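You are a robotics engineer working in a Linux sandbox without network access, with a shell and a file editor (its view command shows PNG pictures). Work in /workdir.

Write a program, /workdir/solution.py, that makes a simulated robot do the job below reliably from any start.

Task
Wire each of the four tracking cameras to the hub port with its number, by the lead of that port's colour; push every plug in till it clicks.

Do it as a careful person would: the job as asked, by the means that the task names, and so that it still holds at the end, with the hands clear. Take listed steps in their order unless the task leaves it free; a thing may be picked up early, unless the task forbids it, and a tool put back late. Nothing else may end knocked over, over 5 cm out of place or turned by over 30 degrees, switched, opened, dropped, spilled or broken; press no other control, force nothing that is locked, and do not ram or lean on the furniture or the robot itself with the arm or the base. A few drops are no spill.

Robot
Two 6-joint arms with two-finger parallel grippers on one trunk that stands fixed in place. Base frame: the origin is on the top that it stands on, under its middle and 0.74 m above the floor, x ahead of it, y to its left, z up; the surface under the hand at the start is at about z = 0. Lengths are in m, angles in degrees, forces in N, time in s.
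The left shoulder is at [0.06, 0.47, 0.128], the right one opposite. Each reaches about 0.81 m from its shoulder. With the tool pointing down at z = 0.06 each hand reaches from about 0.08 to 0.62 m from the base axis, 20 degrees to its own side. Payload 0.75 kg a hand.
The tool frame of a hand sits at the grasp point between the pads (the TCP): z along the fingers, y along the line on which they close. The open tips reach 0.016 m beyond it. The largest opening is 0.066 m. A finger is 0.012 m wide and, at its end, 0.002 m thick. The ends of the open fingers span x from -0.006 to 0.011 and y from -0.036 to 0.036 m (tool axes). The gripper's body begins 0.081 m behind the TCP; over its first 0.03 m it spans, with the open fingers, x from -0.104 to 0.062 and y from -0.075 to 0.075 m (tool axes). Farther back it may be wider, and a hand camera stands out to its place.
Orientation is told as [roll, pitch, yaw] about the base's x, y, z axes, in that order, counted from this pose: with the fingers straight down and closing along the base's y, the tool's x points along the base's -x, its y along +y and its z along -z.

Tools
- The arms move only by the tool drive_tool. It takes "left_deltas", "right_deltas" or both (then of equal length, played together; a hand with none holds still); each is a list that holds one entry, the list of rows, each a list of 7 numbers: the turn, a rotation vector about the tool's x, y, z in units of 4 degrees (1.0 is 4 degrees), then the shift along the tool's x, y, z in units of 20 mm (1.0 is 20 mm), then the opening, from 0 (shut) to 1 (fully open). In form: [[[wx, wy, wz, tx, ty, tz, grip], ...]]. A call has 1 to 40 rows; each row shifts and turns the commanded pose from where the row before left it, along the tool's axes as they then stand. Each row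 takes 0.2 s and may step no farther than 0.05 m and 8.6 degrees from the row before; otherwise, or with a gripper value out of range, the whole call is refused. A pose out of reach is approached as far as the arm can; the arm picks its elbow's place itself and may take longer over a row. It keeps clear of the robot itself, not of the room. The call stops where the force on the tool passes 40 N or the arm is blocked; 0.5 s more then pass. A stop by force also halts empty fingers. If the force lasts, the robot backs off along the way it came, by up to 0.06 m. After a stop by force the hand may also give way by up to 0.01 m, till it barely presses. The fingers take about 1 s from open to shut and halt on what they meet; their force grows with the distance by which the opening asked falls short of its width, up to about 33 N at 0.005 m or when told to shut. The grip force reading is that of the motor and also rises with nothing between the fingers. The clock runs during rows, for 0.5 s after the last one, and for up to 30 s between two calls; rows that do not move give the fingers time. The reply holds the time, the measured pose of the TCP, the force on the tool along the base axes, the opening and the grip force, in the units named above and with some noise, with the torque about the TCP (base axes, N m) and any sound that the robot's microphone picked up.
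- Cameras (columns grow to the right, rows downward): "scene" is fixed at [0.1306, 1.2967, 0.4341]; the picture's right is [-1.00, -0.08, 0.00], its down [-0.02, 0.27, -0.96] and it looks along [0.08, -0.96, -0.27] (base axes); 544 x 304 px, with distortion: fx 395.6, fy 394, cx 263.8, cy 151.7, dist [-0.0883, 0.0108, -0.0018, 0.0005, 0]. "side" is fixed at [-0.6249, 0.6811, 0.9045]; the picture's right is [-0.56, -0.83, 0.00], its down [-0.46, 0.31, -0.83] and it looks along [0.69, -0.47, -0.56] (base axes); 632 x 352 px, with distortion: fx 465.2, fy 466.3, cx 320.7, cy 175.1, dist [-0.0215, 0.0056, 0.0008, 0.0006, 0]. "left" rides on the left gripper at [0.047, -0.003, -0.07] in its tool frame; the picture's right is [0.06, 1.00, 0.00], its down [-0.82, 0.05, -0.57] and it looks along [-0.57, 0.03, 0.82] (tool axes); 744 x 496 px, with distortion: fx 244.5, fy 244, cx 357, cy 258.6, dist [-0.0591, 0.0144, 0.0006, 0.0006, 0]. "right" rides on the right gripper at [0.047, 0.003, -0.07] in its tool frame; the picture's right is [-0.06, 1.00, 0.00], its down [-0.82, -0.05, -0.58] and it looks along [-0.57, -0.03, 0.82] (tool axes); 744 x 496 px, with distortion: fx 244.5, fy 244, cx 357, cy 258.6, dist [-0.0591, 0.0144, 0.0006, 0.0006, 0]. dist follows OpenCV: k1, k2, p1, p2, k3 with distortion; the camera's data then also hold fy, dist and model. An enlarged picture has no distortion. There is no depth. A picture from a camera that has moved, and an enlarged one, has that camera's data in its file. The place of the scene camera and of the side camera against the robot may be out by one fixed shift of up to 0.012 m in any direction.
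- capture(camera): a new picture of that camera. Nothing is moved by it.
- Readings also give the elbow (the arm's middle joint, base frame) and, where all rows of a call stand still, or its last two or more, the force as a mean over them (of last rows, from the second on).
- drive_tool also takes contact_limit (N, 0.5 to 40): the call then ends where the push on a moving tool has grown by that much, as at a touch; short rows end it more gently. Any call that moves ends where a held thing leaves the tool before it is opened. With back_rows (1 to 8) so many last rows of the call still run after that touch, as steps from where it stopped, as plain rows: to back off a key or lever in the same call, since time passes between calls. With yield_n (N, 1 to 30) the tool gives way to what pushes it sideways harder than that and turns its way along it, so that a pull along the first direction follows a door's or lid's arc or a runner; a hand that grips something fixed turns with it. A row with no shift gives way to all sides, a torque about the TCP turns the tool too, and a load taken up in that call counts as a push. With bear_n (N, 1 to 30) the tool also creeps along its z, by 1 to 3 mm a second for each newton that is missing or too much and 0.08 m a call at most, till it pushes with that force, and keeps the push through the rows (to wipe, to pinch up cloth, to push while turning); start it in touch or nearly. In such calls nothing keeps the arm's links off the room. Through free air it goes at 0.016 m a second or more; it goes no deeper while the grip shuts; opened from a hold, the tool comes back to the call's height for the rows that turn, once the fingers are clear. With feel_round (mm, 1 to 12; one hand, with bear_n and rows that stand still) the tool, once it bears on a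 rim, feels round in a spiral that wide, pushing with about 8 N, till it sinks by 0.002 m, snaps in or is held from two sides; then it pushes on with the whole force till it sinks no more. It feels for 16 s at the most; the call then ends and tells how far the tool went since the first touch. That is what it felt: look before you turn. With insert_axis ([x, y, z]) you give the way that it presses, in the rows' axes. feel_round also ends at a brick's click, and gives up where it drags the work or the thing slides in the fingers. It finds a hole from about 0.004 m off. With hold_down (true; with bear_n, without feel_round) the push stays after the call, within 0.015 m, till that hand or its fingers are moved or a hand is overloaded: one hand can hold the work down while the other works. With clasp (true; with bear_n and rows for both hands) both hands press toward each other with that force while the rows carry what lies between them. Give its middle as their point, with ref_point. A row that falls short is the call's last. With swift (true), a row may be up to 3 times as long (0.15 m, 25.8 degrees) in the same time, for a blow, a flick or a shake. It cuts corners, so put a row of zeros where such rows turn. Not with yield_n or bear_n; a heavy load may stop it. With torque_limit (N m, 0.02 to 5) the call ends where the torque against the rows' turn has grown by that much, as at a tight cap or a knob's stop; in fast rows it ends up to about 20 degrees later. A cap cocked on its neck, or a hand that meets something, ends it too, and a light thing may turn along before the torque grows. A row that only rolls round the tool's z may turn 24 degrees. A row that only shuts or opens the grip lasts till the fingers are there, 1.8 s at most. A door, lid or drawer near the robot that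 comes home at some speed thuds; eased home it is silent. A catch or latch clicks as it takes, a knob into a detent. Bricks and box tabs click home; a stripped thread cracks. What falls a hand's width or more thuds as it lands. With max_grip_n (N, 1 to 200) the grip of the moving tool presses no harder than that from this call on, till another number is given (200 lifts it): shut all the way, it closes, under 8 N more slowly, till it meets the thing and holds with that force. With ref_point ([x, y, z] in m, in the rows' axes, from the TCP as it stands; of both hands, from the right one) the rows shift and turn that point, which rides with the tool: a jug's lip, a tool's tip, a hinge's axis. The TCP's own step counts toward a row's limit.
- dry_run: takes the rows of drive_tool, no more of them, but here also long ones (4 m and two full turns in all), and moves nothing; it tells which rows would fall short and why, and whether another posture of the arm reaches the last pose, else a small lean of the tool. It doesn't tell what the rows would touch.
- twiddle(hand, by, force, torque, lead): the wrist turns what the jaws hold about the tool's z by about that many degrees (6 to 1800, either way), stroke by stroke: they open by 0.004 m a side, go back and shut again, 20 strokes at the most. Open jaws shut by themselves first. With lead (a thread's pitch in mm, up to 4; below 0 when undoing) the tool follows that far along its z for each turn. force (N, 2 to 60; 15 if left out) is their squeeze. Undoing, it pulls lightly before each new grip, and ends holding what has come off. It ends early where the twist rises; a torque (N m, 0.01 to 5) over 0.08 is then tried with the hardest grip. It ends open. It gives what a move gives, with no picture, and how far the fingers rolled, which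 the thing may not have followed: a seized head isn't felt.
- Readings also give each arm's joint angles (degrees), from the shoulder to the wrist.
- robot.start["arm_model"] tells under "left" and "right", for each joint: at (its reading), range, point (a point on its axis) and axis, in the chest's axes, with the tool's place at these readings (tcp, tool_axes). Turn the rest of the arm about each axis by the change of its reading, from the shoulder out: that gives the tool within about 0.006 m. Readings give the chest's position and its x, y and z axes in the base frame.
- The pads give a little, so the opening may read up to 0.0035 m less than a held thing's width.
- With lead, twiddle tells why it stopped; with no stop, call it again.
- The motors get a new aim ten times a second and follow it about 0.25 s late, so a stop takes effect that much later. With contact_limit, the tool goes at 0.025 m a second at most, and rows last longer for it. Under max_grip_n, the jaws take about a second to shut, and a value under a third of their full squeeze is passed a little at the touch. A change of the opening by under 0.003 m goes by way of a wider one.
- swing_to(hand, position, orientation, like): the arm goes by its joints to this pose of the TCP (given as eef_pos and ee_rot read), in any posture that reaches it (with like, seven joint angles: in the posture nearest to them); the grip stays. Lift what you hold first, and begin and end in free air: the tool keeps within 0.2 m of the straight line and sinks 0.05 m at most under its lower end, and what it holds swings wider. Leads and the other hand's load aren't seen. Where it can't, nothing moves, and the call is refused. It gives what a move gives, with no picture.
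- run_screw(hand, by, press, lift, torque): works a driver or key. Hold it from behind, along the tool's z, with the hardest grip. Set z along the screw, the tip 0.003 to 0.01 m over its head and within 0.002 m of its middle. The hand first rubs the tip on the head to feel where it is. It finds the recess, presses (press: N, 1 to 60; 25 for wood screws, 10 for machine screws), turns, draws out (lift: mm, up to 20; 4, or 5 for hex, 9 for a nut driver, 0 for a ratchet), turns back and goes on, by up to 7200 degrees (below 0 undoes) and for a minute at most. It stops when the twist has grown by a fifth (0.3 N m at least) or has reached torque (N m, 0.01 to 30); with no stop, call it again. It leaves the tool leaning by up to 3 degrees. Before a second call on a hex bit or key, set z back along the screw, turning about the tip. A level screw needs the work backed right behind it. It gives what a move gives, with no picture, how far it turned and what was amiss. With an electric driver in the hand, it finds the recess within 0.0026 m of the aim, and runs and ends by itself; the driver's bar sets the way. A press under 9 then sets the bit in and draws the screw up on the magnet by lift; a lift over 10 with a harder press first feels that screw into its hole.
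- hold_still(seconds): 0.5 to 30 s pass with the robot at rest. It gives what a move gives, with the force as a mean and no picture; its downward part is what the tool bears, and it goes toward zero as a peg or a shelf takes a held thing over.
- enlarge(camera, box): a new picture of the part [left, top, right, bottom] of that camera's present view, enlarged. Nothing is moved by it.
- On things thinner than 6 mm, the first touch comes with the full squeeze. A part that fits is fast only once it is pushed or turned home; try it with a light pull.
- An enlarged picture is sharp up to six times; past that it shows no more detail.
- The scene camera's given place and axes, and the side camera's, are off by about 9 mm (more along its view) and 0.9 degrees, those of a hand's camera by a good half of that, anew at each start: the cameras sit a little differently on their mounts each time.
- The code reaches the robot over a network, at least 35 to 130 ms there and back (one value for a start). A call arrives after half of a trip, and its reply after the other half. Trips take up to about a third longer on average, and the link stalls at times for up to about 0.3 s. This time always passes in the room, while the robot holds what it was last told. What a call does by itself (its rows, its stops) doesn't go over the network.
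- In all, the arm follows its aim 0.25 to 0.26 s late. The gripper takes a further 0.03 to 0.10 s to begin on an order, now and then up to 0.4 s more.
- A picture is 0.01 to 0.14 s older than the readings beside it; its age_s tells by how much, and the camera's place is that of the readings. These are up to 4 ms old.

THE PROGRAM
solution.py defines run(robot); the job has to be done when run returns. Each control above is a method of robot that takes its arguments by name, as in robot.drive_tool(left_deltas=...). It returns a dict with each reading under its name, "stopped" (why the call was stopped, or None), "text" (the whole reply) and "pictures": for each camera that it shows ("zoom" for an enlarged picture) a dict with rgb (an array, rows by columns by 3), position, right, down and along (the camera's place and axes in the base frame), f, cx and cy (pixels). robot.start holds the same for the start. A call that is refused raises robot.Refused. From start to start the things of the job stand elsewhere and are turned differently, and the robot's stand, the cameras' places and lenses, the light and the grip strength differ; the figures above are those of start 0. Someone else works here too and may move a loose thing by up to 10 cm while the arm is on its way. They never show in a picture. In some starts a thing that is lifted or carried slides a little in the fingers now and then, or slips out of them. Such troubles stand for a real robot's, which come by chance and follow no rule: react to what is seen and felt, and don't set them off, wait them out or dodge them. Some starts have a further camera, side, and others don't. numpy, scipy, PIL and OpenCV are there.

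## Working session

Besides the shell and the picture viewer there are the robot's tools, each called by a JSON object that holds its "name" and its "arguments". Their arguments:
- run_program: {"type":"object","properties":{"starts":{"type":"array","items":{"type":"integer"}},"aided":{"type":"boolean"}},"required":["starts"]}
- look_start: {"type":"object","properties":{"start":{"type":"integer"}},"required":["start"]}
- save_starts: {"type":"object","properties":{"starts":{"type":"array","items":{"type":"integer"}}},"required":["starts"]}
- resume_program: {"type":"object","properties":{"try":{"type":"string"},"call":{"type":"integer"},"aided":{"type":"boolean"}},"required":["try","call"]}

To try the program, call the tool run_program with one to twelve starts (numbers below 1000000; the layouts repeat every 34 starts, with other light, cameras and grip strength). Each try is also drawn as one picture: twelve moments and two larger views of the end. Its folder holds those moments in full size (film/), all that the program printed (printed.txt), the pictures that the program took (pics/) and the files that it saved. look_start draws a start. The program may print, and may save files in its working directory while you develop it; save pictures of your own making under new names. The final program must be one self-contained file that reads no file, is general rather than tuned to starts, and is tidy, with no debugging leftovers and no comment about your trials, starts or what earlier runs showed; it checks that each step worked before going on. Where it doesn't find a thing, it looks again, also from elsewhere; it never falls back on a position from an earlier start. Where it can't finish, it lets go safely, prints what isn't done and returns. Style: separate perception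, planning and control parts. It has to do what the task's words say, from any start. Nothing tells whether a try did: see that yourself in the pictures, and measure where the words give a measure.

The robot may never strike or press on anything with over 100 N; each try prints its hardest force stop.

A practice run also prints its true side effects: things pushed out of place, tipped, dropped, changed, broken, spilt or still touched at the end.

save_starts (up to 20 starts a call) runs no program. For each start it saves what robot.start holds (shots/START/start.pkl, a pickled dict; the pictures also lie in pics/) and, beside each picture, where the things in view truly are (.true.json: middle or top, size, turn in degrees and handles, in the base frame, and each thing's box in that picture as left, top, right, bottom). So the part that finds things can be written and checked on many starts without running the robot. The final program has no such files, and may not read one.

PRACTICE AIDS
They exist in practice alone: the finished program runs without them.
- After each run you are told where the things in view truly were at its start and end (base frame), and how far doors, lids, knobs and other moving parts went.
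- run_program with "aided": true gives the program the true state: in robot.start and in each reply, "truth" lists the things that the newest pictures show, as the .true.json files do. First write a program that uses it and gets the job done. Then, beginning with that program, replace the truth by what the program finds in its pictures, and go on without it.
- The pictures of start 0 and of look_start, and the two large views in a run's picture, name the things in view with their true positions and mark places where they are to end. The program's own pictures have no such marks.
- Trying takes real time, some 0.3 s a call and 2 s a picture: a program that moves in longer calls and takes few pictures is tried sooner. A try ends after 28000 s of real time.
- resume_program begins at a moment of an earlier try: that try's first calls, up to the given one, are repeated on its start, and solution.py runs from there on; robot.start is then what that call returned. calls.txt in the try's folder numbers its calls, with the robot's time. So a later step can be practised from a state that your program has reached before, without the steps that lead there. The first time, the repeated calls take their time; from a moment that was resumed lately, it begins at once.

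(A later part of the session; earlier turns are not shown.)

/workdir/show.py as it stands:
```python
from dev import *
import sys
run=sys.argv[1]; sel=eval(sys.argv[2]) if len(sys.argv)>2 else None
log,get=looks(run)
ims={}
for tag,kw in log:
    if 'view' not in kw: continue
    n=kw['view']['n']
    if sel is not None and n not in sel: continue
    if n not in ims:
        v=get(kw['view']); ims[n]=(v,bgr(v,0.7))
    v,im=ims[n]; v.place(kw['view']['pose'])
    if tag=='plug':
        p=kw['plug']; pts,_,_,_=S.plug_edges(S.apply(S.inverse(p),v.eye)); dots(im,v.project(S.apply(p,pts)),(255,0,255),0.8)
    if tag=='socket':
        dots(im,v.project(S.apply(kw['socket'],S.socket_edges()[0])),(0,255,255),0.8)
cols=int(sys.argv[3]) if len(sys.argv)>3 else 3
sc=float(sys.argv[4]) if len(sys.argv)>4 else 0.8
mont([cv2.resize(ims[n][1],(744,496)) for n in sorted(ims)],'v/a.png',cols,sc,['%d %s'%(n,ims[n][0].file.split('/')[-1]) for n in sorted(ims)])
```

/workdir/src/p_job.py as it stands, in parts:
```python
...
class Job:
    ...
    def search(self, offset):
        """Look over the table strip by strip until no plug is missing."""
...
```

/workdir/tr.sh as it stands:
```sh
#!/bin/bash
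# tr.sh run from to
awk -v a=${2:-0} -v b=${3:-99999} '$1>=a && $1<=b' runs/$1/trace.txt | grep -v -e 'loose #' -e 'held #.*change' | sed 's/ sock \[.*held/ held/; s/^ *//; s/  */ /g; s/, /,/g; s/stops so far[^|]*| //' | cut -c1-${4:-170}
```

```bash
cd /workdir && grep -E 'loose #' runs/033_start59/trace.txt | head -8 | cut -c1-250; grep -m2 -E 'pull ' runs/033_start59/trace.txt | cut -c1-100; grep -m1 -B6 -A3 'pull 15' runs/033_start59/trace.txt | cut -c1-100| tail -3; ./tr.sh 033_start51 250 280 190 | grep -E 'enter|bear|home|!|sight'; ./tr.sh 033_start51 604 660 170 | grep -vE 'SEAT' ; ./tr.sh 033_start51 735 999 150 | grep -vE 'pull [0-9]+ None|shift None|socket y 11' | tail -28; python3 show.py runs/033_start51 '[117,125]' 2 0.8; cp v/a.png v/b.png;  python3 show.py runs/033_start59 '[91,92]' 2 0.8
```

```text
   39 c19    loose #6 [('y', 1.0, 416, 386, 94), ('g', 1.0, 355, 544, 94)]
   41 c21    loose #7 [('r', 0.83, 491, 258, -88), ('y', 0.98, 418, 382, 93), ('g', 1.0, 358, 539, 93)]
   44 c23    loose #8 [('r', 1.0, 208, 504, 96), ('y', 0.91, 421, 378, 92), ('g', 1.0, 361, 535, 93), ('b', 1.0, 179, 383, 89)]
   48 c25    loose #9 [('b', 1.0, 181, 377, 88)]
   54 c28    loose #10 [('y', 1.0, 373, -250, -88), ('g', 0.91, 435, -97, -82)]
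   56 c30    loose #11 [('b', 0.99, 227, -268, -84)]
   84 c52    loose #21 [('g', 1.0, 441, -95, -83)]
   86 c54    loose #22 [('g', 1.0, 439, -95, -83)]
   61 c33   pull 8 None
   63 c35   pull 5 None
  156 c109 TASK yellow socket y -264 plug [373.1, -250.9, 7.5] [0, 0, -89] gap 96 tries 0 
  163 c112   sockets #37 [('y', 476, -268, 37)]
  163 c113 TASK yellow socket y -264 plug [373.1, -250.9, 7.5] [0, 0, -89] gap 96 tries 0 
250 c175 sight True off [-43.3,-3.7,-7.1] held [-12.2,-0.3,17.6] [176,-42,-177]
252 c177 sight True off [-29.9,3.2,5.3] held [-12.2,-0.3,17.6] [176,-42,-177]
253 c179 sight True off [-17.8,-0.4,-1.7] held [-12.2,-0.3,17.6] [176,-42,-177]
262 c189 enter True 10 [-3.0,-2.2,1.9] [-1.0,1.1,-0.6] [-0.6,2.1,-0.6] [2.9,-0.0,0.2] [5.1,-1.4,-0.6]
273 c190 ! left the left tool went since the first touch: [0.0074,-0.0019,-0.002] | stopped in row 2 (left hand): the force on the tool passed its limit at 40 N 
273 c190 bear 16 1 [4.5,-10.0,2.0] spare 27
275 c191 ! left the left tool went since the first touch: [0.0008,-0.0002,-0.0007] | heard: snap | stopped in row 2 (left hand): the force on the tool passed its limit at 40 N 
275 c191 bear 22 2 [6.1,-14.4,4.8] spare 22
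275 c191 home True [16.3,-4.9,-7.4]
616 c453 shut 0.0104
616 c454 ! left the left tool went since the first touch: [0.0001,-0.0048,0.0015] | stopped in row 2 (left hand): the held thing left the tool; the commanded pose is now 
616 c454 bear 16 4 [-0.1,-1.4,2.3] spare 24
619 c456 PUSHED AGAIN yellow True 4
655 c479 ! left heard: pop
656 c480 shut 0.0
658 c482 PUSHED AGAIN yellow False 4
778 c587 SEAT #178 green -42 0.4
792 c594 shut 0.0
795 c596 PUSHED AGAIN red False 4
808 c603 shut 0.0159
815 c604 ! right the right tool went since the first touch: [0.004,-0.0002,-0.0001] | stopped in row 2 (right hand): the force on the tool passed its 
815 c604 bear 16 4 [5.4,6.2,3.8] spare 71
818 c606 PUSHED AGAIN blue True 4
823 c609 SEARCHED []
823 c609 TASK red socket y 40 plug [463.8,72.1,7.5] [0,0,43] gap 8 tries 3 
826 c611 pull 27 ('left','grasp(0,-10,0)','[373.1,29.3,3.0] [0,0,-160]',[-0.11,0.06,0.0])
834 c613 piece #181 [367.4,38.6,3.0] [0,0,-158]
835 c615 piece #182 [367.8,39.6,3.0] [0,0,-160]
840 c620 shut 0.0019
849 c626 set down [258.1,105.5,20.3] [-180,-10,20]
849 c626 pulled True
858 c630 SEARCHED []
858 c630 TASK red socket y 40 plug [425.7,58.7,7.5] [0,0,43] gap 47 tries 4 
858 c630 take left grasp(0,31,0) clear 15
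862 c632 lying #185 red [419.9,78.2,6.7] [65,8,35] 0.91
862 c632 TASK red socket y 40 plug [419.9,78.2,6.7] [65,8,35] gap 52 tries 5 
862 c632 handover ('right','grasp(0,35,0)','spread',114,'[280.0,0.0,120.0] [-46,0,30]')
871 c635 lying #186 red [419.9,95.6,17.8] [66,5,36] 0.95
874 c637 lying #187 red [420.3,97.5,14.6] [67,2,39] 0.85
881 c642 shut 0.0022
897 c648 hanging #188 [-1.1,-11.6,-9.4] [-53,-10,11]
906 c649 ! left left OUT: row 20 (row 20: joint 5 at its end (1 is at the shoulder); short by 0.003 m and 1.0 degrees)
906 c649 ! move short left [425.6,275.7,381.7] [-179,7,-166] wanted [250.0,420.0,220.0] [180,10,180]
916 c651 ! right heard: thud
```

View /workdir/v/a.png

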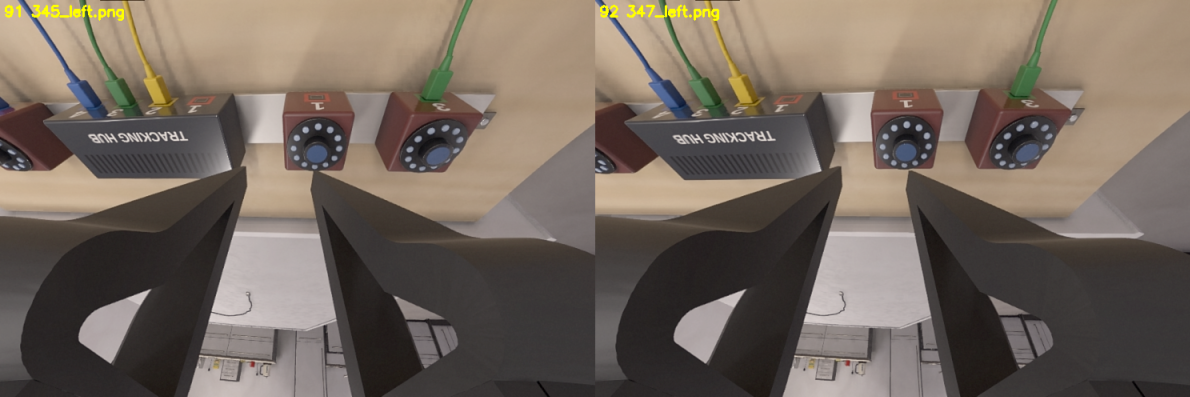

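View /workdir/v/b.png

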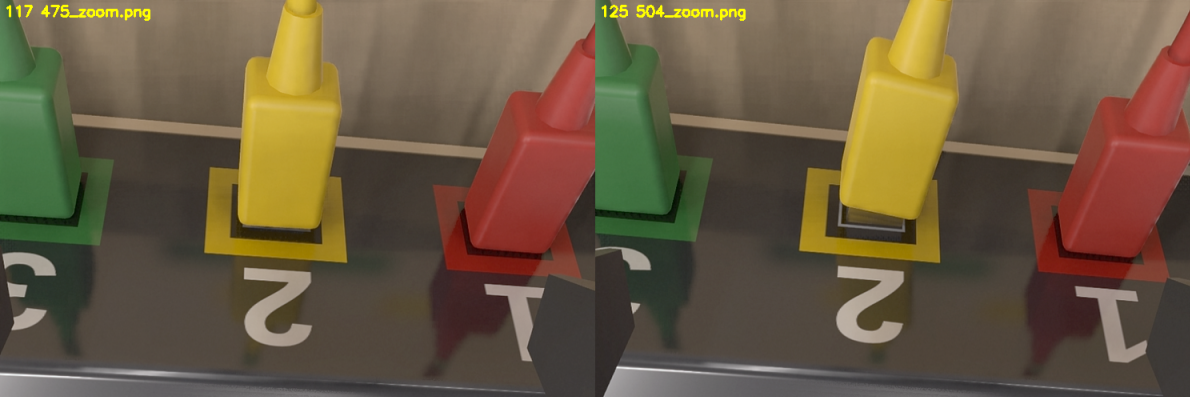

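```bash
cd /workdir && tail -3 runs/033_start51/calls.txt >/dev/null; grep -n -i 'refus' runs/033_start51/calls.txt | head -3; sed -n 646,656p runs/033_start51/calls.txt | cut -c1-100; echo == 60; ./tr.sh 033_start60 0 9999 140 | grep -E 'TASK|shift|HANDED|handover|hanging|pull|FAIL|home|cover|TRAP|False|pop|AGAIN|passed|short|thud|OUT|Trace|SEARCH|shut 0.00' | awk '/home True/{n++} n>=5' | head -120
```

```text
646 895.7 s drive_tool
647 897.0 s drive_tool
648 897.1 s enlarge
649 905.7 s drive_tool
650 908.6 s drive_tool
651 915.6 s drive_tool
== 60
405 c309 home True [12.2,-3.8,-1.1]
408 c312 TASK red socket y 306 plug [196.0,477.6,7.5] [0,0,92] gap 138 tries 0 
408 c316 shift None
412 c319 pull 39 ('left','grasp(0,25,0)','[220.5,397.6,3.0] [0,0,78]',[0.03,-0.11,0.0])
422 c326 ! left left OUT: row 3 (row 3: the arm would meet the robot's body; short by 0.003 m and 0.0 degrees)
423 c327 shut 0.0034
431 c333 pulled True
436 c335 TASK red socket y 306 plug [224.1,392.7,7.5] [0,0,83] gap 116 tries 1 
440 c339 TASK red socket y 306 plug [224.1,392.7,7.5] [0,0,83] gap 116 tries 1 
445 c343 TASK red socket y 306 plug [229.5,417.7,-1.4] [0,1,86] gap 109 tries 2 
473 c375 enter False 10 [-2.7,-0.7,1.1] [-2.9,-0.3,0.7] [-2.0,3.2,-3.2] [0.9,2.0,-2.0] [1.2,1.4,-2.9]
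491 c393 home True [13.3,-2.8,-1.9]
493 c396 TASK yellow socket y -275 plug [245.5,-262.9,7.5] [0,0,-87] gap 143 tries 0 
498 c400 TASK yellow socket y -275 plug [245.5,-262.9,7.5] [0,0,-87] gap 143 tries 0 
503 c402 TASK yellow socket y -275 plug [146.1,-214.5,8.3] [-90,-9,-167] gap 238 tries 1 
503 c402 handover None
503 c402 shift ('left','grasp(90,40,0)','[200.0,0.0,7.5] [0,0,-55]')
526 c414 GRIP FAILED
526 c414 TASK yellow socket y -275 plug [153.9,-195.8,6.6] [87,-12,-164] gap 229 tries 2 
526 c414 handover None
526 c414 shift ('left','grasp(90,40,0)','[200.0,0.0,6.6] [0,0,-54]')
528 c416 TASK yellow socket y -275 plug [163.6,-250.4,3.4] [-84,-8,-144] gap 223 tries 3 
528 c416 shift ('right','grasp(90,40,0)','[200.0,0.0,3.4] [0,0,-47]')
557 c435 TASK yellow socket y -275 plug [200.0,-24.0,7.5] [0,0,-47] gap 170 tries 4 
562 c437 TASK yellow socket y -275 plug [133.0,-32.9,10.1] [85,-1,-150] gap 238 tries 5 
566 c440 handover ('left','grasp(0,35,15)','spread',109,'[220.0,-80.0,120.0] [-66,30,-150]')
590 c455 HANDED False
590 c455 TASK yellow socket y -275 plug [128.9,-26.0,18.6] [83,-7,-148] gap 241 tries 6 
590 c456 handover ('left','grasp(0,35,15)','spread',110,'[220.0,-80.0,120.0] [-55,30,-120]')
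609 c472 HANDED False
609 c472 TASK yellow socket y -275 plug [124.3,-28.9,19.9] [84,-8,-153] gap 246 tries 7 
615 c474 shift ('right','grasp(-90,40,0)','[200.0,0.0,7.5] [0,0,-50]')
641 c493 TASK red socket y 170 plug [191.6,-150.0,7.5] [0,0,-90] gap 188 tries 0 
653 c497 TASK red socket y 170 plug [191.6,-150.0,7.5] [0,0,-90] gap 188 tries 0 
658 c499 TASK red socket y 170 plug [175.0,-173.7,7.4] [-5,1,-54] gap 206 tries 1 
690 c526 home True [12.8,-3.4,-1.1]
692 c529 TASK yellow socket y -275 plug [200.0,-32.0,7.3] [0,0,-50] gap 171 tries 8 
700 c532 TASK yellow socket y -275 plug [168.2,-26.2,5.5] [89,-1,-144] gap 202 tries 9 
700 c532 handover ('left','grasp(0,35,15)','spread',106,'[220.0,0.0,120.0] [-64,30,-150]')
728 c548 HANDED False
728 c548 TASK yellow socket y -275 plug [161.5,-24.5,15.3] [87,-5,-143] gap 209 tries 10 
728 c548 handover ('left','grasp(0,35,15)','spread',106,'[220.0,-80.0,120.0] [-53,30,-120]')
746 c564 HANDED False
746 c564 TASK yellow socket y -275 plug [149.0,-35.2,13.0] [88,-7,-145] gap 222 tries 11 
753 c566 shift ('right','grasp(-90,40,0)','[240.0,0.0,7.5] [0,0,-48]')
778 c585 TASK yellow socket y -275 plug [232.0,-16.0,6.9] [0,0,-48] gap 138 tries 12 
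789 c588 TASK yellow socket y -275 plug [217.3,-6.3,11.9] [-85,3,-144] gap 152 tries 13 
789 c588 handover None
789 c588 shift ('left','grasp(90,40,0)','[240.0,-60.0,7.5] [0,0,-47]')
817 c607 TASK yellow socket y -275 plug [240.0,-68.0,5.1] [0,0,-47] gap 134 tries 14 
826 c610 TASK yellow socket y -275 plug [197.3,-74.8,9.0] [-88,-2,-122] gap 177 tries 15 
826 c610 handover ('left','grasp(0,35,15)','spread',102,'[220.0,-80.0,120.0] [-51,30,-120]')
839 c615 HANDED False
839 c615 TASK yellow socket y -275 plug [196.4,-68.2,13.8] [87,-5,-120] gap 177 tries 16 
839 c615 handover ('left','grasp(0,35,15)','spread',107,'[220.0,-80.0,120.0] [-54,30,-120]')
858 c630 HANDED False
858 c630 TASK yellow socket y -275 plug [197.3,-68.1,13.9] [87,-4,-120] gap 176 tries 17 
858 c630 shift ('left','grasp(90,40,0)','[260.0,0.0,7.5] [0,0,0]')
883 c649 TASK yellow socket y -275 plug [252.0,-8.0,1.3] [0,0,0] gap 117 tries 18 
892 c652 TASK yellow socket y -275 plug [198.9,-36.9,7.5] [23,3,-114] gap 172 tries 19 
892 c652 shift ('right','grasp(180,25,0)','[180.0,-100.0,7.5] [0,0,0]')
902 c656 closed in False [-5.8,5.6,22.0]
902 c656 TASK yellow socket y -275 plug [193.4,-31.1,7.2] [-88,-2,-116] gap 177 tries 20 
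902 c656 handover ('left','grasp(0,35,15)','spread',102,'[220.0,-80.0,120.0] [-51,30,-120]')
915 c661 HANDED False
915 c661 TASK yellow socket y -275 plug [196.3,-29.2,13.3] [86,-6,-114] gap 174 tries 21 
915 c661 shift ('left','grasp(90,40,0)','[180.0,-80.0,7.5] [0,0,0]')
941 c680 ! move short left [188.7,-51.4,51.4] [179,-15,-90] wanted [193.3,-59.6,82.2] [-180,-18,-90]
941 c680 TASK yellow socket y -275 plug [188.0,-72.0,2.0] [0,0,0] gap 186 tries 22 
950 c683 TASK yellow socket y -275 plug [156.6,-102.2,11.7] [82,-11,-72] gap 219 tries 23 
950 c683 handover None
955 c685 shift ('left','grasp(-90,40,0)','[200.0,0.0,7.5] [0,0,0]')
970 c696 ! move short left [155.0,-82.2,56.3] [-178,41,17] wanted [160.7,-89.4,82.7] [178,41,15]
981 c705 TASK yellow socket y -275 plug [192.0,-8.0,7.5] [0,0,0] gap 177 tries 24 
989 c708 TASK yellow socket y -275 plug [186.3,-15.7,7.5] [11,2,-97] gap 183 tries 25 
995 c711 TASK yellow socket y -275 plug [180.7,-17.4,7.0] [-90,-1,-99] gap 189 tries 26 
1000 c713 handover ('left','grasp(0,35,-15)','spread',-105,'[220.0,0.0,120.0] [53,30,-60]')
1007 c717 HANDED False
1007 c717 TASK yellow socket y -275 plug [182.2,-21.0,14.3] [84,-1,-96] gap 188 tries 27 
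1007 c718 shift ('left','grasp(-90,40,0)','[260.0,60.0,7.5] [0,0,0]')
1013 c720 TASK yellow socket y -275 plug [172.3,-6.3,20.0] [7,-2,-97] gap 197 tries 28 
1025 c723 pull 46 ('right','grasp(0,10,0)','[232.9,-42.0,3.0] [0,0,102]',[0.02,-0.07,0.0])
1036 c731 shut 0.0021
1044 c737 pulled True
1048 c739 TASK yellow socket y -275 plug [185.8,-103.5,7.5] [0,0,-75] gap 190 tries 29 
1110 c767 PUSHED AGAIN green True 6
```

```bash
cd /workdir && ./tr.sh 033_start60 562 612 170; ./tr.sh 033_start60 700 728 170;  ./tr.sh 033_start60 826 840 170; N=$(./tr.sh 033_start60 562 592 170 | grep -o '#[0-9]*' | tr -d '#' | tr '\n' ','); M=$(./tr.sh 033_start60 700 728 170 | grep -o '#[0-9]*' | tr -d '#' | tail -1); python3 show.py runs/033_start60 "[$N$M]" 2 0.8
```

```text
562 c437 lying #110 yellow [133.0,-32.9,10.1] [85,-1,-150] 0.85
562 c437 TASK yellow socket y -275 plug [133.0,-32.9,10.1] [85,-1,-150] gap 238 tries 5 
566 c440 handover ('left','grasp(0,35,15)','spread',109,'[220.0,-80.0,120.0] [-66,30,-150]')
573 c442 lying #111 yellow [118.8,-32.1,15.0] [77,-11,-150] 0.75
576 c444 lying #112 yellow [128.9,-26.0,18.6] [83,-7,-148] 0.82
580 c447 ! left stopped in row 5 (left hand): LIMIT
582 c448 shut 0.0
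587 c452 ! left stopped in row 6 (left hand): LIMIT
588 c453 shut 0.0
590 c455 HANDED False
590 c455 TASK yellow socket y -275 plug [128.9,-26.0,18.6] [83,-7,-148] gap 241 tries 6 
590 c456 handover ('left','grasp(0,35,15)','spread',110,'[220.0,-80.0,120.0] [-55,30,-120]')
591 c458 lying #113 yellow [121.7,-29.7,19.2] [85,-8,-152] 0.85
594 c460 lying #114 yellow [124.3,-28.9,19.9] [84,-8,-153] 0.75
598 c463 ! left stopped in row 4 (left hand): LIMIT
600 c464 shut 0.0
605 c469 ! left stopped in row 7 (left hand): LIMIT
606 c470 shut 0.0
609 c472 HANDED False
609 c472 TASK yellow socket y -275 plug [124.3,-28.9,19.9] [84,-8,-153] gap 246 tries 7 
700 c532 lying #129 yellow [168.2,-26.2,5.5] [89,-1,-144] 0.82
700 c532 TASK yellow socket y -275 plug [168.2,-26.2,5.5] [89,-1,-144] gap 202 tries 9 
700 c532 handover ('left','grasp(0,35,15)','spread',106,'[220.0,0.0,120.0] [-64,30,-150]')
711 c535 lying #130 yellow [159.6,-25.5,15.4] [89,-9,-144] 0.79
714 c537 lying #131 yellow [161.5,-24.5,15.3] [87,-5,-143] 0.75
719 c540 ! left stopped in row 4 (left hand): LIMIT
720 c541 shut 0.0
725 c545 ! left stopped in row 6 (left hand): LIMIT
726 c546 shut 0.0
728 c548 HANDED False
728 c548 TASK yellow socket y -275 plug [161.5,-24.5,15.3] [87,-5,-143] gap 209 tries 10 
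728 c548 handover ('left','grasp(0,35,15)','spread',106,'[220.0,-80.0,120.0] [-53,30,-120]')
826 c610 lying #143 yellow [197.3,-74.8,9.0] [-88,-2,-122] 0.89
826 c610 TASK yellow socket y -275 plug [197.3,-74.8,9.0] [-88,-2,-122] gap 177 tries 15 
826 c610 handover ('left','grasp(0,35,15)','spread',102,'[220.0,-80.0,120.0] [-51,30,-120]')
836 c613 lying #144 yellow [191.8,-71.2,11.3] [85,-5,-121] 0.82
839 c615 lying #145 yellow [196.4,-68.2,13.8] [87,-5,-120] 0.84
839 c615 HANDED False
839 c615 TASK yellow socket y -275 plug [196.4,-68.2,13.8] [87,-5,-120] gap 177 tries 16 
839 c615 handover ('left','grasp(0,35,15)','spread',107,'[220.0,-80.0,120.0] [-54,30,-120]')
```

View /workdir/v/a.png

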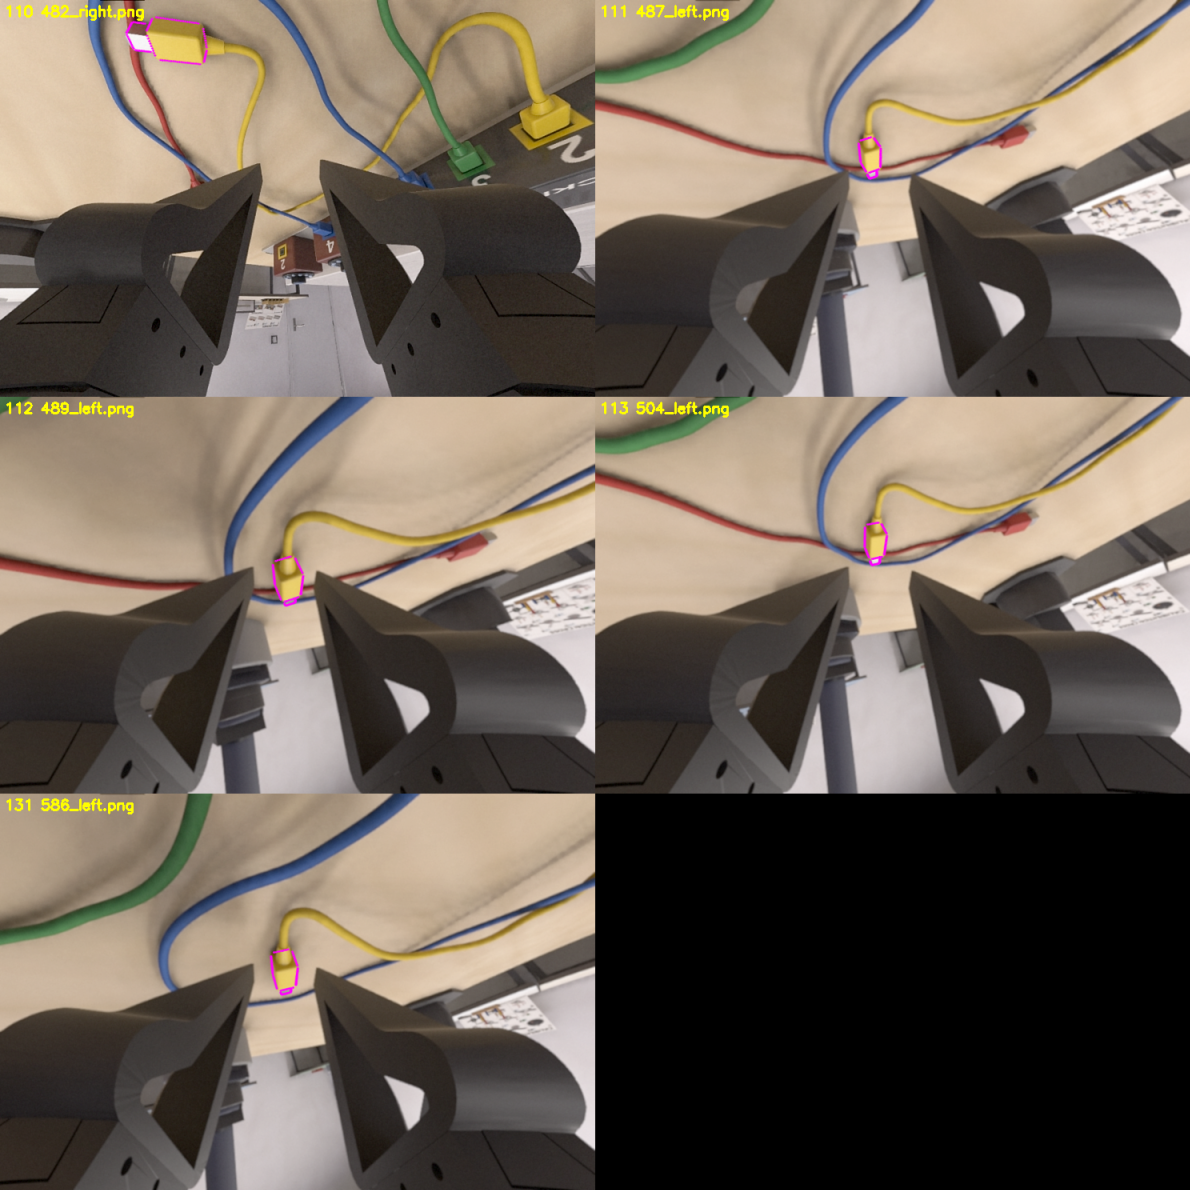

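```bash
cd /workdir && ./tr.sh 033_start49 0 9999 120 | grep -E 'TASK|shift|HANDED|handover|hanging|pull|FAIL|home|cover|TRAP|False|pop|AGAIN|passed|short|thud|OUT|Trace|SEARCH|shut 0.00|SEAT.* (inf|[2-9]\.)' | sed 's/socket y//; s/TASK //; s/ gap [0-9]*//' | awk '/home True/{n++} n>=3' | head -150
```

```text
205 c148 home True [12.5,-2.0,-1.6]
207 c151 red  122 plug [303.1,-202.8,7.5] [0,0,-86] tries 0 
210 c154 red  122 plug [303.1,-202.8,7.5] [0,0,-86] tries 0 
214 c156 red  122 plug [322.5,-227.5,-3.1] [-1,1,-111] tries 1 
214 c156 shift ('right','grasp(0,25,0)','[300.0,-160.0,-3.1] [0,0,-74]')
242 c175 red  122 plug [316.0,-160.0,7.5] [0,0,-74] tries 2 
279 c203 home True [9.3,-1.9,-1.1]
281 c206 green  385 plug [261.8,351.5,7.5] [0,0,98] tries 0 
284 c210 green  385 plug [261.8,351.5,7.5] [0,0,98] tries 0 
315 c238 enter False 10 [-3.0,1.3,0.5] [-1.7,-0.0,0.6] [-0.2,-1.7,-0.5] [0.3,-3.0,-0.7] [0.4,-3.2,-2.5]
321 c244 lined False
330 c252 green  385 plug [290.9,368.1,7.5] [0,0,2] tries 1 
331 c254 green  385 plug [295.4,434.3,-0.0] [-3,-3,50] tries 2 
362 c279 home True [13.4,-1.5,-2.4]
364 c282 blue  -204 plug [274.9,-398.7,7.5] [0,0,-93] tries 0 
370 c287 blue  -204 plug [274.9,-398.7,7.5] [0,0,-93] tries 0 
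390 c304 lined False
398 c312 blue  -204 plug [338.3,-182.3,7.5] [0,0,2] tries 1 
427 c337 home True [12.4,-1.0,-1.7]
429 c340 blue  -67 plug [286.0,277.6,7.5] [0,0,72] tries 0 
429 c340 shift ('left','grasp(0,25,0)','[240.0,180.0,7.5] [0,0,72]')
440 c345 blue  -67 plug [299.4,314.0,7.5] [0,0,70] tries 1 
440 c345 shift ('left','grasp(0,25,0)','[240.0,180.0,7.5] [0,0,70]')
445 c347 covered ['green']
445 c347 blue  -67 plug [305.6,303.6,14.7] [1,-3,72] tries 2 
445 c347 shift ('left','grasp(0,25,0)','[240.0,180.0,7.5] [0,0,72]')
449 c349 covered ['green']
449 c349 blue  -67 plug [305.5,306.8,11.4] [5,-4,72] tries 3 
456 c351 pull 8 ('left','grasp(0,10,0)','[204.1,101.0,3.0] [0,0,72]',[-0.0,-0.09,0.0])
466 c359 shut 0.0034
474 c365 pulled True
479 c367 blue  -67 plug [288.9,241.0,7.5] [0,0,66] tries 4 
479 c367 shift ('left','grasp(0,25,0)','[280.0,160.0,7.5] [0,0,66]')
484 c369 blue  -67 plug [314.7,263.5,-29.9] [-4,1,69] tries 5 
484 c369 shift ('left','grasp(0,38,0)','[280.0,160.0,-29.9] [0,0,69]')
493 c373 closed in False [-0.2,-18.7,38.6]
493 c373 blue  -67 plug [310.2,287.8,-27.5] [10,-2,77] tries 6 
493 c373 shift ('left','grasp(180,25,0)','[240.0,180.0,-27.5] [0,0,77]')
506 c377 blue  -67 plug [284.9,244.6,7.5] [0,0,71] tries 7 
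506 c377 shift ('left','grasp(0,25,0)','[240.0,180.0,7.5] [0,0,71]')
523 c389 TRAPPED #106 ['green']
529 c394 blue  -67 plug [297.1,233.3,11.3] [-3,-4,67] tries 8 
533 c396 pull 28 ('left','grasp(0,10,0)','[193.8,108.0,3.0] [0,0,-136]',[-0.0,-0.17,0.0])
545 c404 shut 0.0032
554 c410 pulled True
559 c412 blue  -67 plug [273.1,135.8,7.5] [0,0,29] tries 9 
567 c416 blue  -67 plug [273.1,135.8,7.5] [0,0,29] tries 9 
570 c418 blue  -67 plug [281.9,103.1,16.3] [-51,-8,32] tries 10 
570 c418 handover ('left','grasp(0,35,15)','spread',-115,'[280.0,80.0,120.0] [69,0,30]')
580 c421 HANDED False
580 c421 blue  -67 plug [281.9,103.1,16.3] [-51,-8,32] tries 11 
580 c421 handover ('left','grasp(0,35,15)','spread',-115,'[280.0,80.0,120.0] [69,0,30]')
582 c423 HANDED False
582 c423 blue  -67 plug [281.9,103.1,16.3] [-51,-8,32] tries 12 
582 c423 shift ('right','grasp(90,40,0)','[280.0,0.0,7.5] [0,0,32]')
596 c428 blue  -67 plug [291.1,95.2,7.5] [0,0,32] tries 13 
603 c431 pull 18 ('left','grasp(0,10,0)','[204.9,77.7,3.0] [0,0,52]',[-0.09,0.09,0.0])
614 c439 shut 0.0029
622 c445 pulled True
626 c446 ! left heard: thud
626 c447 blue  -67 plug [209.0,193.8,7.5] [0,0,14] tries 14 
626 c447 shift ('left','grasp(0,25,0)','[200.0,100.0,7.5] [0,0,14]')
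644 c460 ! move short left [196.9,181.7,76.6] [-149,34,-146] wanted [186.3,96.5,74.3] [-180,25,-166]
644 c460 blue  -67 plug [196.9,181.7,7.5] [0,0,14] tries 15 
653 c463 blue  -67 plug [208.9,163.6,6.2] [-28,-7,21] tries 16 
653 c463 shift ('left','grasp(0,25,0)','[280.0,100.0,6.2] [0,0,21]')
678 c482 blue  -67 plug [288.0,60.0,7.5] [0,0,21] tries 17 
687 c485 blue  -67 plug [257.7,57.2,7.8] [-15,14,-11] tries 18 
690 c487 blue  -67 plug [258.1,56.4,8.7] [-16,14,-11] tries 19 
704 c500 ! move short right [341.5,-52.9,70.4] [-176,27,-174] wanted [348.5,-62.2,48.0] [-174,27,-174]
712 c508 blue  -67 plug [300.1,-64.9,5.2] [0,0,2] tries 20 
714 c510 blue  -67 plug [285.9,57.1,1.7] [-8,18,8] tries 21 
724 c516 closed in False [-4.4,-9.0,10.9]
724 c516 blue  -67 plug [296.2,62.8,10.8] [-21,12,-2] tries 22 
729 c518 blue  -67 plug [291.8,60.5,7.8] [-22,14,-1] tries 23 
729 c518 shift ('left','grasp(0,25,0)','[260.0,20.0,7.5] [0,0,0]')
742 c523 blue  -67 plug [279.7,94.9,7.5] [0,0,0] tries 24 
744 c525 pull 1 ('left','grasp(0,10,0)','[214.2,98.5,3.0] [0,0,-174]',[-0.13,0.08,0.0])
759 c534 shut 0.0028
762 c535 ! left heard: pop
768 c540 pulled True
775 c541 ! left heard: pop
775 c542 yellow  -342 plug [206.2,-79.1,7.5] [0,0,-42] tries 1 
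781 c546 yellow  -342 plug [206.2,-79.1,7.5] [0,0,-42] tries 1 
785 c548 yellow  -342 plug [208.7,-127.2,14.2] [1,-5,-42] tries 2 
816 c576 home True [13.3,-0.8,-1.9]
818 c579 blue  -67 plug [155.6,138.2,7.5] [0,0,-18] tries 25 
826 c583 blue  -67 plug [306.3,-72.0,7.5] [0,0,-31] tries 26 
830 c585 blue  -67 plug [273.1,-66.9,9.9] [84,-4,-29] tries 27 
830 c585 handover ('left','grasp(0,35,-15)','spread',-98,'[280.0,80.0,120.0] [39,30,-30]')
842 c590 HANDED False
842 c590 blue  -67 plug [284.0,-53.3,2.3] [66,-8,-29] tries 28 
842 c590 shift ('left','grasp(-90,40,0)','[240.0,0.0,2.3] [0,0,0]')
866 c608 blue  -67 plug [200.0,-8.0,7.5] [0,0,0] tries 29 
888 c618 SEAT #170 red 244 7.7
917 c636 PUSHED AGAIN red False 4
919 c638 SEARCHED []
919 c638 red  256 plug [332.8,241.4,7.5] [0,0,29] tries 1 
952 c664 home True [12.5,-1.7,-1.4]
959 c671 SEAT #184 red 105 7.9
991 c691 PUSHED AGAIN red False 5
991 c691 red  122 plug [310.5,74.1,7.5] [0,0,22] tries 3 
993 c693 red  122 plug [365.2,144.6,-2.8] [-7,0,-98] tries 4 
993 c693 shift ('left','grasp(0,10,15)','[320.0,120.0,-2.8] [0,0,0]')
1006 c697 red  122 plug [315.6,85.4,7.5] [0,0,29] tries 5 
1009 c699 red  122 plug [392.8,160.8,8.9] [14,3,-108] tries 6 
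1009 c699 shift ('left','grasp(180,25,-15)','[300.0,160.0,7.5] [0,0,-72]')
1021 c703 red  122 plug [310.3,81.4,7.5] [0,0,30] tries 7 
1024 c705 pull 0 None
1024 c705 red  122 plug [310.3,81.4,7.5] [0,0,30] tries 8 
1032 c709 red  122 plug [338.9,106.5,7.5] [0,0,33] tries 9 
1039 c713 red  122 plug [327.3,97.9,7.5] [0,0,32] tries 10 
1046 c717 red  122 plug [333.3,101.4,7.5] [0,0,33] tries 11 
1046 c717 shift ('left','grasp(0,25,0)','[300.0,140.0,7.5] [0,0,0]')
1053 c721 red  122 plug [330.0,99.1,7.5] [0,0,33] tries 12 
1054 c723 pull 0 None
1054 c723 red  122 plug [330.0,99.1,7.5] [0,0,33] tries 13 
1061 c727 red  122 plug [331.7,100.1,7.5] [0,0,32] tries 14 
1067 c731 red  122 plug [331.2,100.2,7.5] [0,0,33] tries 15 
1074 c735 red  122 plug [330.9,99.9,7.5] [0,0,33] tries 16 
1074 c735 shift ('left','grasp(0,25,0)','[300.0,60.0,7.5] [0,0,0]')
1081 c739 red  122 plug [331.2,100.0,7.5] [0,0,32] tries 17 
1082 c741 pull 0 None
1082 c741 red  122 plug [331.2,100.0,7.5] [0,0,32] tries 18 
1089 c745 red  122 plug [331.1,100.1,7.5] [0,0,33] tries 19 
1096 c749 red  122 plug [331.2,100.2,7.5] [0,0,32] tries 20 
1102 c753 red  122 plug [331.2,99.9,7.5] [0,0,33] tries 21 
1102 c753 shift ('left','grasp(0,25,0)','[300.0,60.0,7.5] [0,0,0]')
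1110 c757 red  122 plug [331.0,100.0,7.5] [0,0,33] tries 22 
1111 c759 pull 0 None
1111 c759 red  122 plug [331.0,100.0,7.5] [0,0,33] tries 23 
1118 c763 red  122 plug [331.1,100.1,7.5] [0,0,32] tries 24 
1124 c767 red  122 plug [331.2,101.2,7.5] [0,0,32] tries 25 
1131 c771 red  122 plug [330.9,99.3,7.5] [0,0,33] tries 26 
1131 c771 shift ('left','grasp(0,25,0)','[280.0,100.0,7.5] [0,0,0]')
1138 c775 red  122 plug [331.7,100.4,7.5] [0,0,32] tries 27 
1140 c777 pull 0 None
1140 c777 red  122 plug [331.7,100.4,7.5] [0,0,32] tries 28 
1146 c781 red  122 plug [330.6,100.1,7.5] [0,0,32] tries 29 
```

```bash
cd /workdir && ./tr.sh 033_start49 440 500 170 | grep -E 'lying|cover'; ./tr.sh 033_start49 570 660 170 | grep -E '#'; grep -E 'loose #(99|100|101|102|103)' runs/033_start49/trace.txt | cut -c1-150; python3 show.py runs/033_start49 '[85,91,97,106,113,126,150,200]' 2 0.8
```

```text
445 c347 lying #93 blue [305.6,303.6,14.7] [1,-3,72] 0.41
445 c347 covered ['green']
449 c349 lying #94 blue [305.5,306.8,11.4] [5,-4,72] 0.46
449 c349 covered ['green']
484 c369 lying #99 blue [314.7,263.5,-29.9] [-4,1,69] 0.71
489 c371 lying #100 blue [310.2,287.8,-27.5] [10,-2,77] 0.42
570 c418 lying #113 blue [281.9,103.1,16.3] [-51,-8,32] 0.86
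608 c433 piece #119 [209.9,77.6,3.0] [0,0,52]
610 c435 piece #120 [211.4,76.8,3.0] [0,0,50]
630 c449 lying #122 blue [210.6,182.4,17.7] [-33,-13,14] 0.9
632 c451 lying #123 blue [216.5,173.2,23.0] [-39,-14,15] 0.72
636 c453 lying #124 blue [216.5,173.3,22.9] [-41,-13,15] 0.75
653 c463 lying #126 blue [208.9,163.6,6.2] [-28,-7,21] 0.9
  484 c369   loose #99 [('b', 0.9, 296, 236, 69)]
  489 c371   loose #100 [('b', 0.74, 310, 292, 74)]
  493 c373   loose #101 []
  501 c375   loose #102 []
  506 c377   loose #103 [('b', 0.73, 284, 244, 71)]
```

View /workdir/v/a.png

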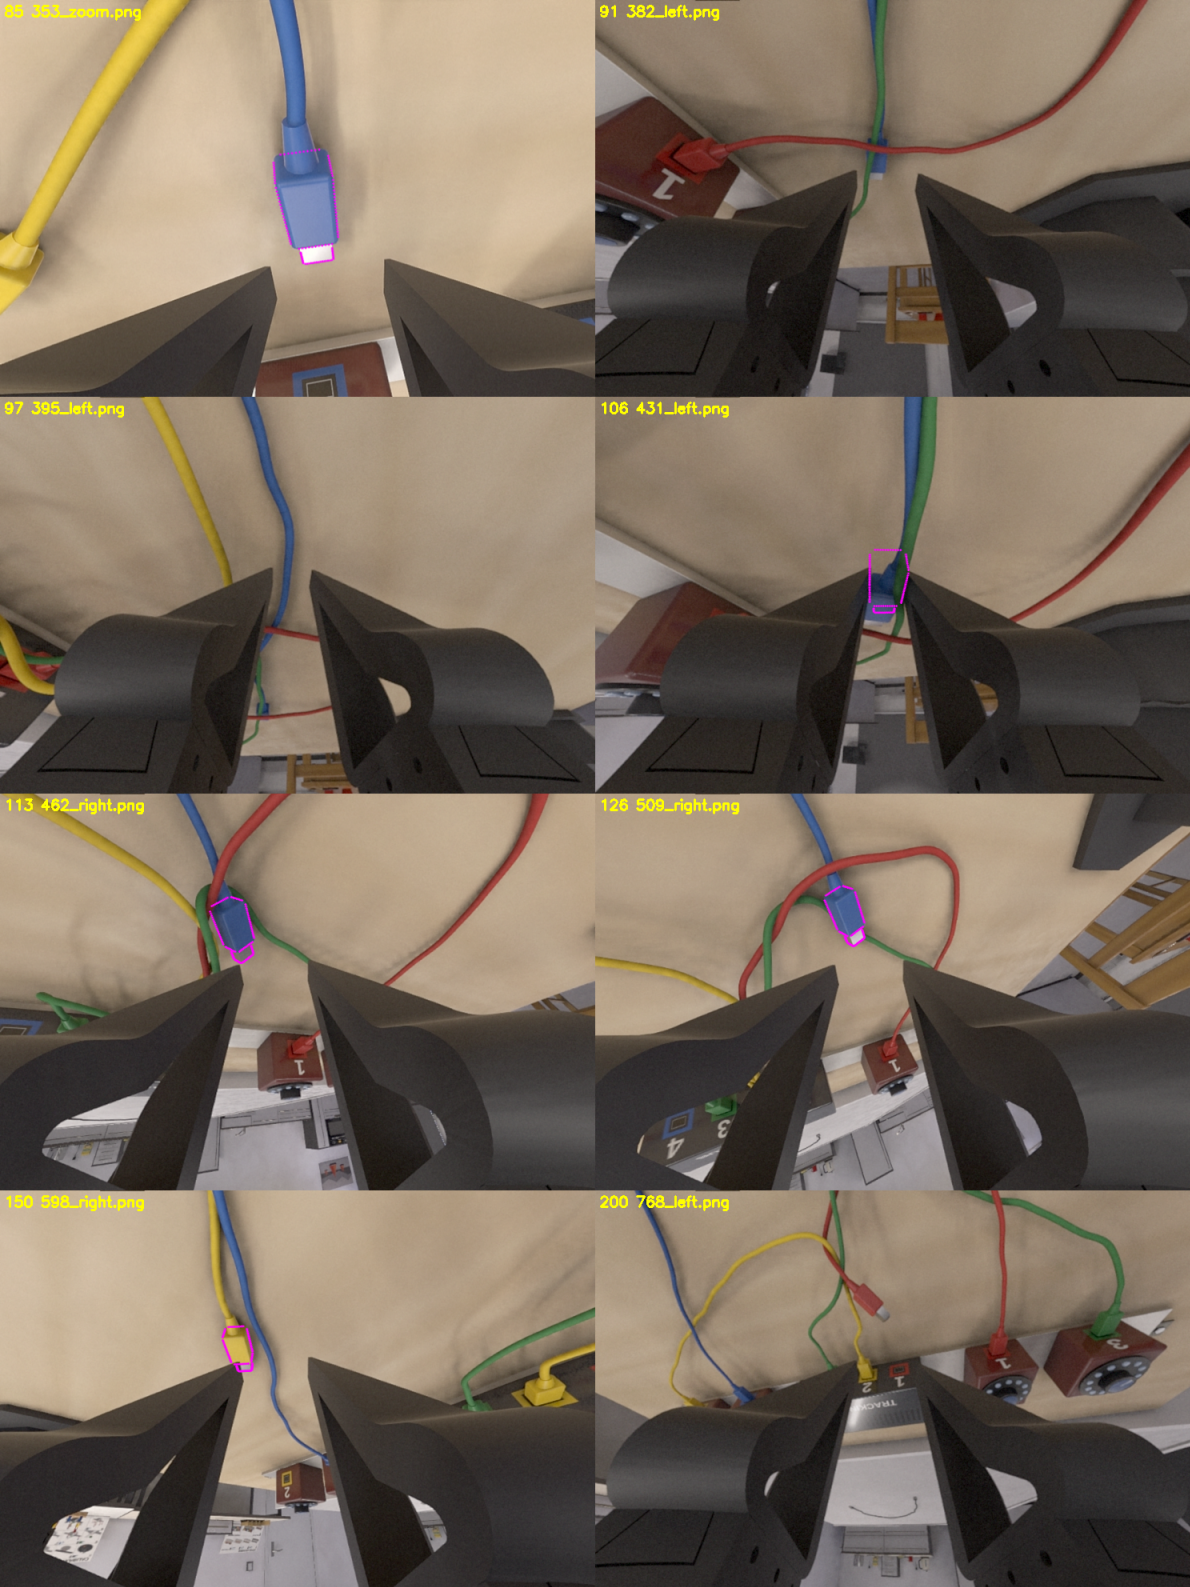

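```bash
cd /workdir && cat > /tmp/st3.py <<'EOF'
import glob,re
rows=[]
for f in sorted(glob.glob('runs/02[5-9]_start*/trace.txt')+glob.glob('runs/03*_start*/trace.txt')):
    ch=None; ev=[]
    for l in list(open(f))+['TASK']:
        if 'TASK' in l:
            if ch and ev: rows.append((ch,f.split('/')[1],' '.join(ev)))
            ch=None; ev=[]
        m=re.search(r'(c\d+) +held #\d+ change \[(.*?)\] \[(.*?)\]',l)
        if m and not ev: ch=[float(x) for x in m[2].split(',')]+[int(x) for x in m[3].split(',')]+[m[1]]
        for k,v in (('enter False','touch'),('home True','IN'),('home False','miss'),('lined False','badhold')):
            if k in l: ev.append(v+(re.search(r'\[.*\]',l)[0] if v in('IN','miss') else ''))
print(len(rows))
for r in sorted(rows,key=lambda r:-r[0][0])[:14]: print(r)
print()
for r in sorted(rows,key=lambda r:-r[0][2])[-8:]: print(r)
EOF
python3 /tmp/st3.py; ./tr.sh 033_start51 229 252 170
```

```text
296
([11.8, -0.3, 5.3, -1, 5, -3, 'c175'], '033_start51', 'IN[16.3, -4.9, -7.4]')
([9.3, 0.5, 11.6, 0, -13, 1, 'c164'], '033_start59', 'IN[14.4, -2.0, -3.4]')
([8.2, 0.5, -2.8, 0, -11, -2, 'c359'], '025_start14', 'miss[25.1, -19.3, 9.5] miss[17.7, -16.0, 1.7] miss[17.7, -12.6, -5.1] miss[19.2, -13.5, -5.3]')
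([5.6, -0.3, -0.4, -3, 0, -1, 'c388'], '033_start45', 'IN[16.7, 2.6, -2.0]')
([5.3, -0.2, -6.1, -2, -5, 0, 'c409'], '025_start15', 'IN[12.0, -0.6, -2.5]')
([5.1, -0.0, 0.2, 1, -4, 0, 'c405'], '029_start27', 'IN[13.9, -1.1, -2.7]')
([5.1, -0.6, -2.2, 1, -6, 2, 'c149'], '033_start45', 'miss[11.9, 3.9, -1.2] IN[13.4, 2.9, -0.3]')
([4.8, 0.2, -0.0, 0, 1, 0, 'c142'], '029_start26', 'touch touch IN[12.5, -4.6, -2.6]')
([4.2, 0.1, 4.8, -1, -7, 0, 'c58'], '029_start32', 'IN[13.4, 0.9, -4.0]')
([3.4, -0.6, -7.2, -2, 2, 0, 'c41'], '033_start45', 'IN[17.3, 3.6, -6.2]')
([3.2, -0.0, 0.1, 0, -1, -1, 'c46'], '028_start24', 'IN[14.4, 1.0, -1.9]')
([3.2, 0.6, -6.5, 4, 3, 1, 'c216'], '029_start26', 'IN[12.9, -3.8, -0.4]')
([3.2, 0.2, 0.2, 1, 3, 0, 'c137'], '029_start32', 'touch touch IN[14.1, -1.6, -1.0]')
([3.1, 0.3, -6.4, 2, -1, 1, 'c156'], '025_start8', 'IN[13.7, -1.1, -1.2]')

([2.7, -0.2, -7.4, -2, -1, 0, 'c136'], '029_start22', 'IN[14.4, -4.1, -1.4]')
([-2.7, 0.7, -7.4, 5, 1, 0, 'c490'], '029_start6', 'IN[13.6, 0.1, -4.3]')
([0.3, 0.1, -7.5, 1, -12, 0, 'c145'], '028_start28', 'badhold')
([-2.9, 0.4, -7.8, 5, -3, 1, 'c272'], '033_start58', 'IN[13.1, 2.5, -0.8]')
([0.3, -0.9, -8.2, -9, -1, -1, 'c95'], '028_start28', 'touch IN[14.0, 1.3, -2.8]')
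([-0.7, -0.3, -8.2, -7, 1, -1, 'c176'], '033_start42', 'IN[14.8, -0.1, -3.9]')
([-3.6, 0.5, -9.0, 2, 0, 0, 'c345'], '028_start29', 'IN[14.4, -0.6, -2.7]')
([1.1, 0.4, -12.0, -2, 0, 1, 'c416'], '025_start13', 'touch touch IN[14.6, -0.5, -3.7]')
229 c160 sockets #46 [('y',471,-7,32)]
229 c161 TASK yellow socket y 11 plug [377.1,156.9,7.5] [0,0,98] gap 93 tries 1 
229 c161 take left grasp(0,37,-9) clear 20
234 c163 lying #48 yellow [375.3,166.4,1.9] [2,2,99] 0.9
237 c165 lying #49 yellow [375.4,167.1,3.7] [1,3,99] 0.89
241 c169 closed in True [1.0,0.5,-0.3]
242 c170 shut 0.0159
250 c175 msock #51 [0.3,2.6,-1.7]
250 c175 sight True off [-43.3,-3.7,-7.1] held [-12.2,-0.3,17.6] [176,-42,-177]
252 c177 msock #52 [-0.0,0.1,0.1]
252 c177 sight True off [-29.9,3.2,5.3] held [-12.2,-0.3,17.6] [176,-42,-177]
```

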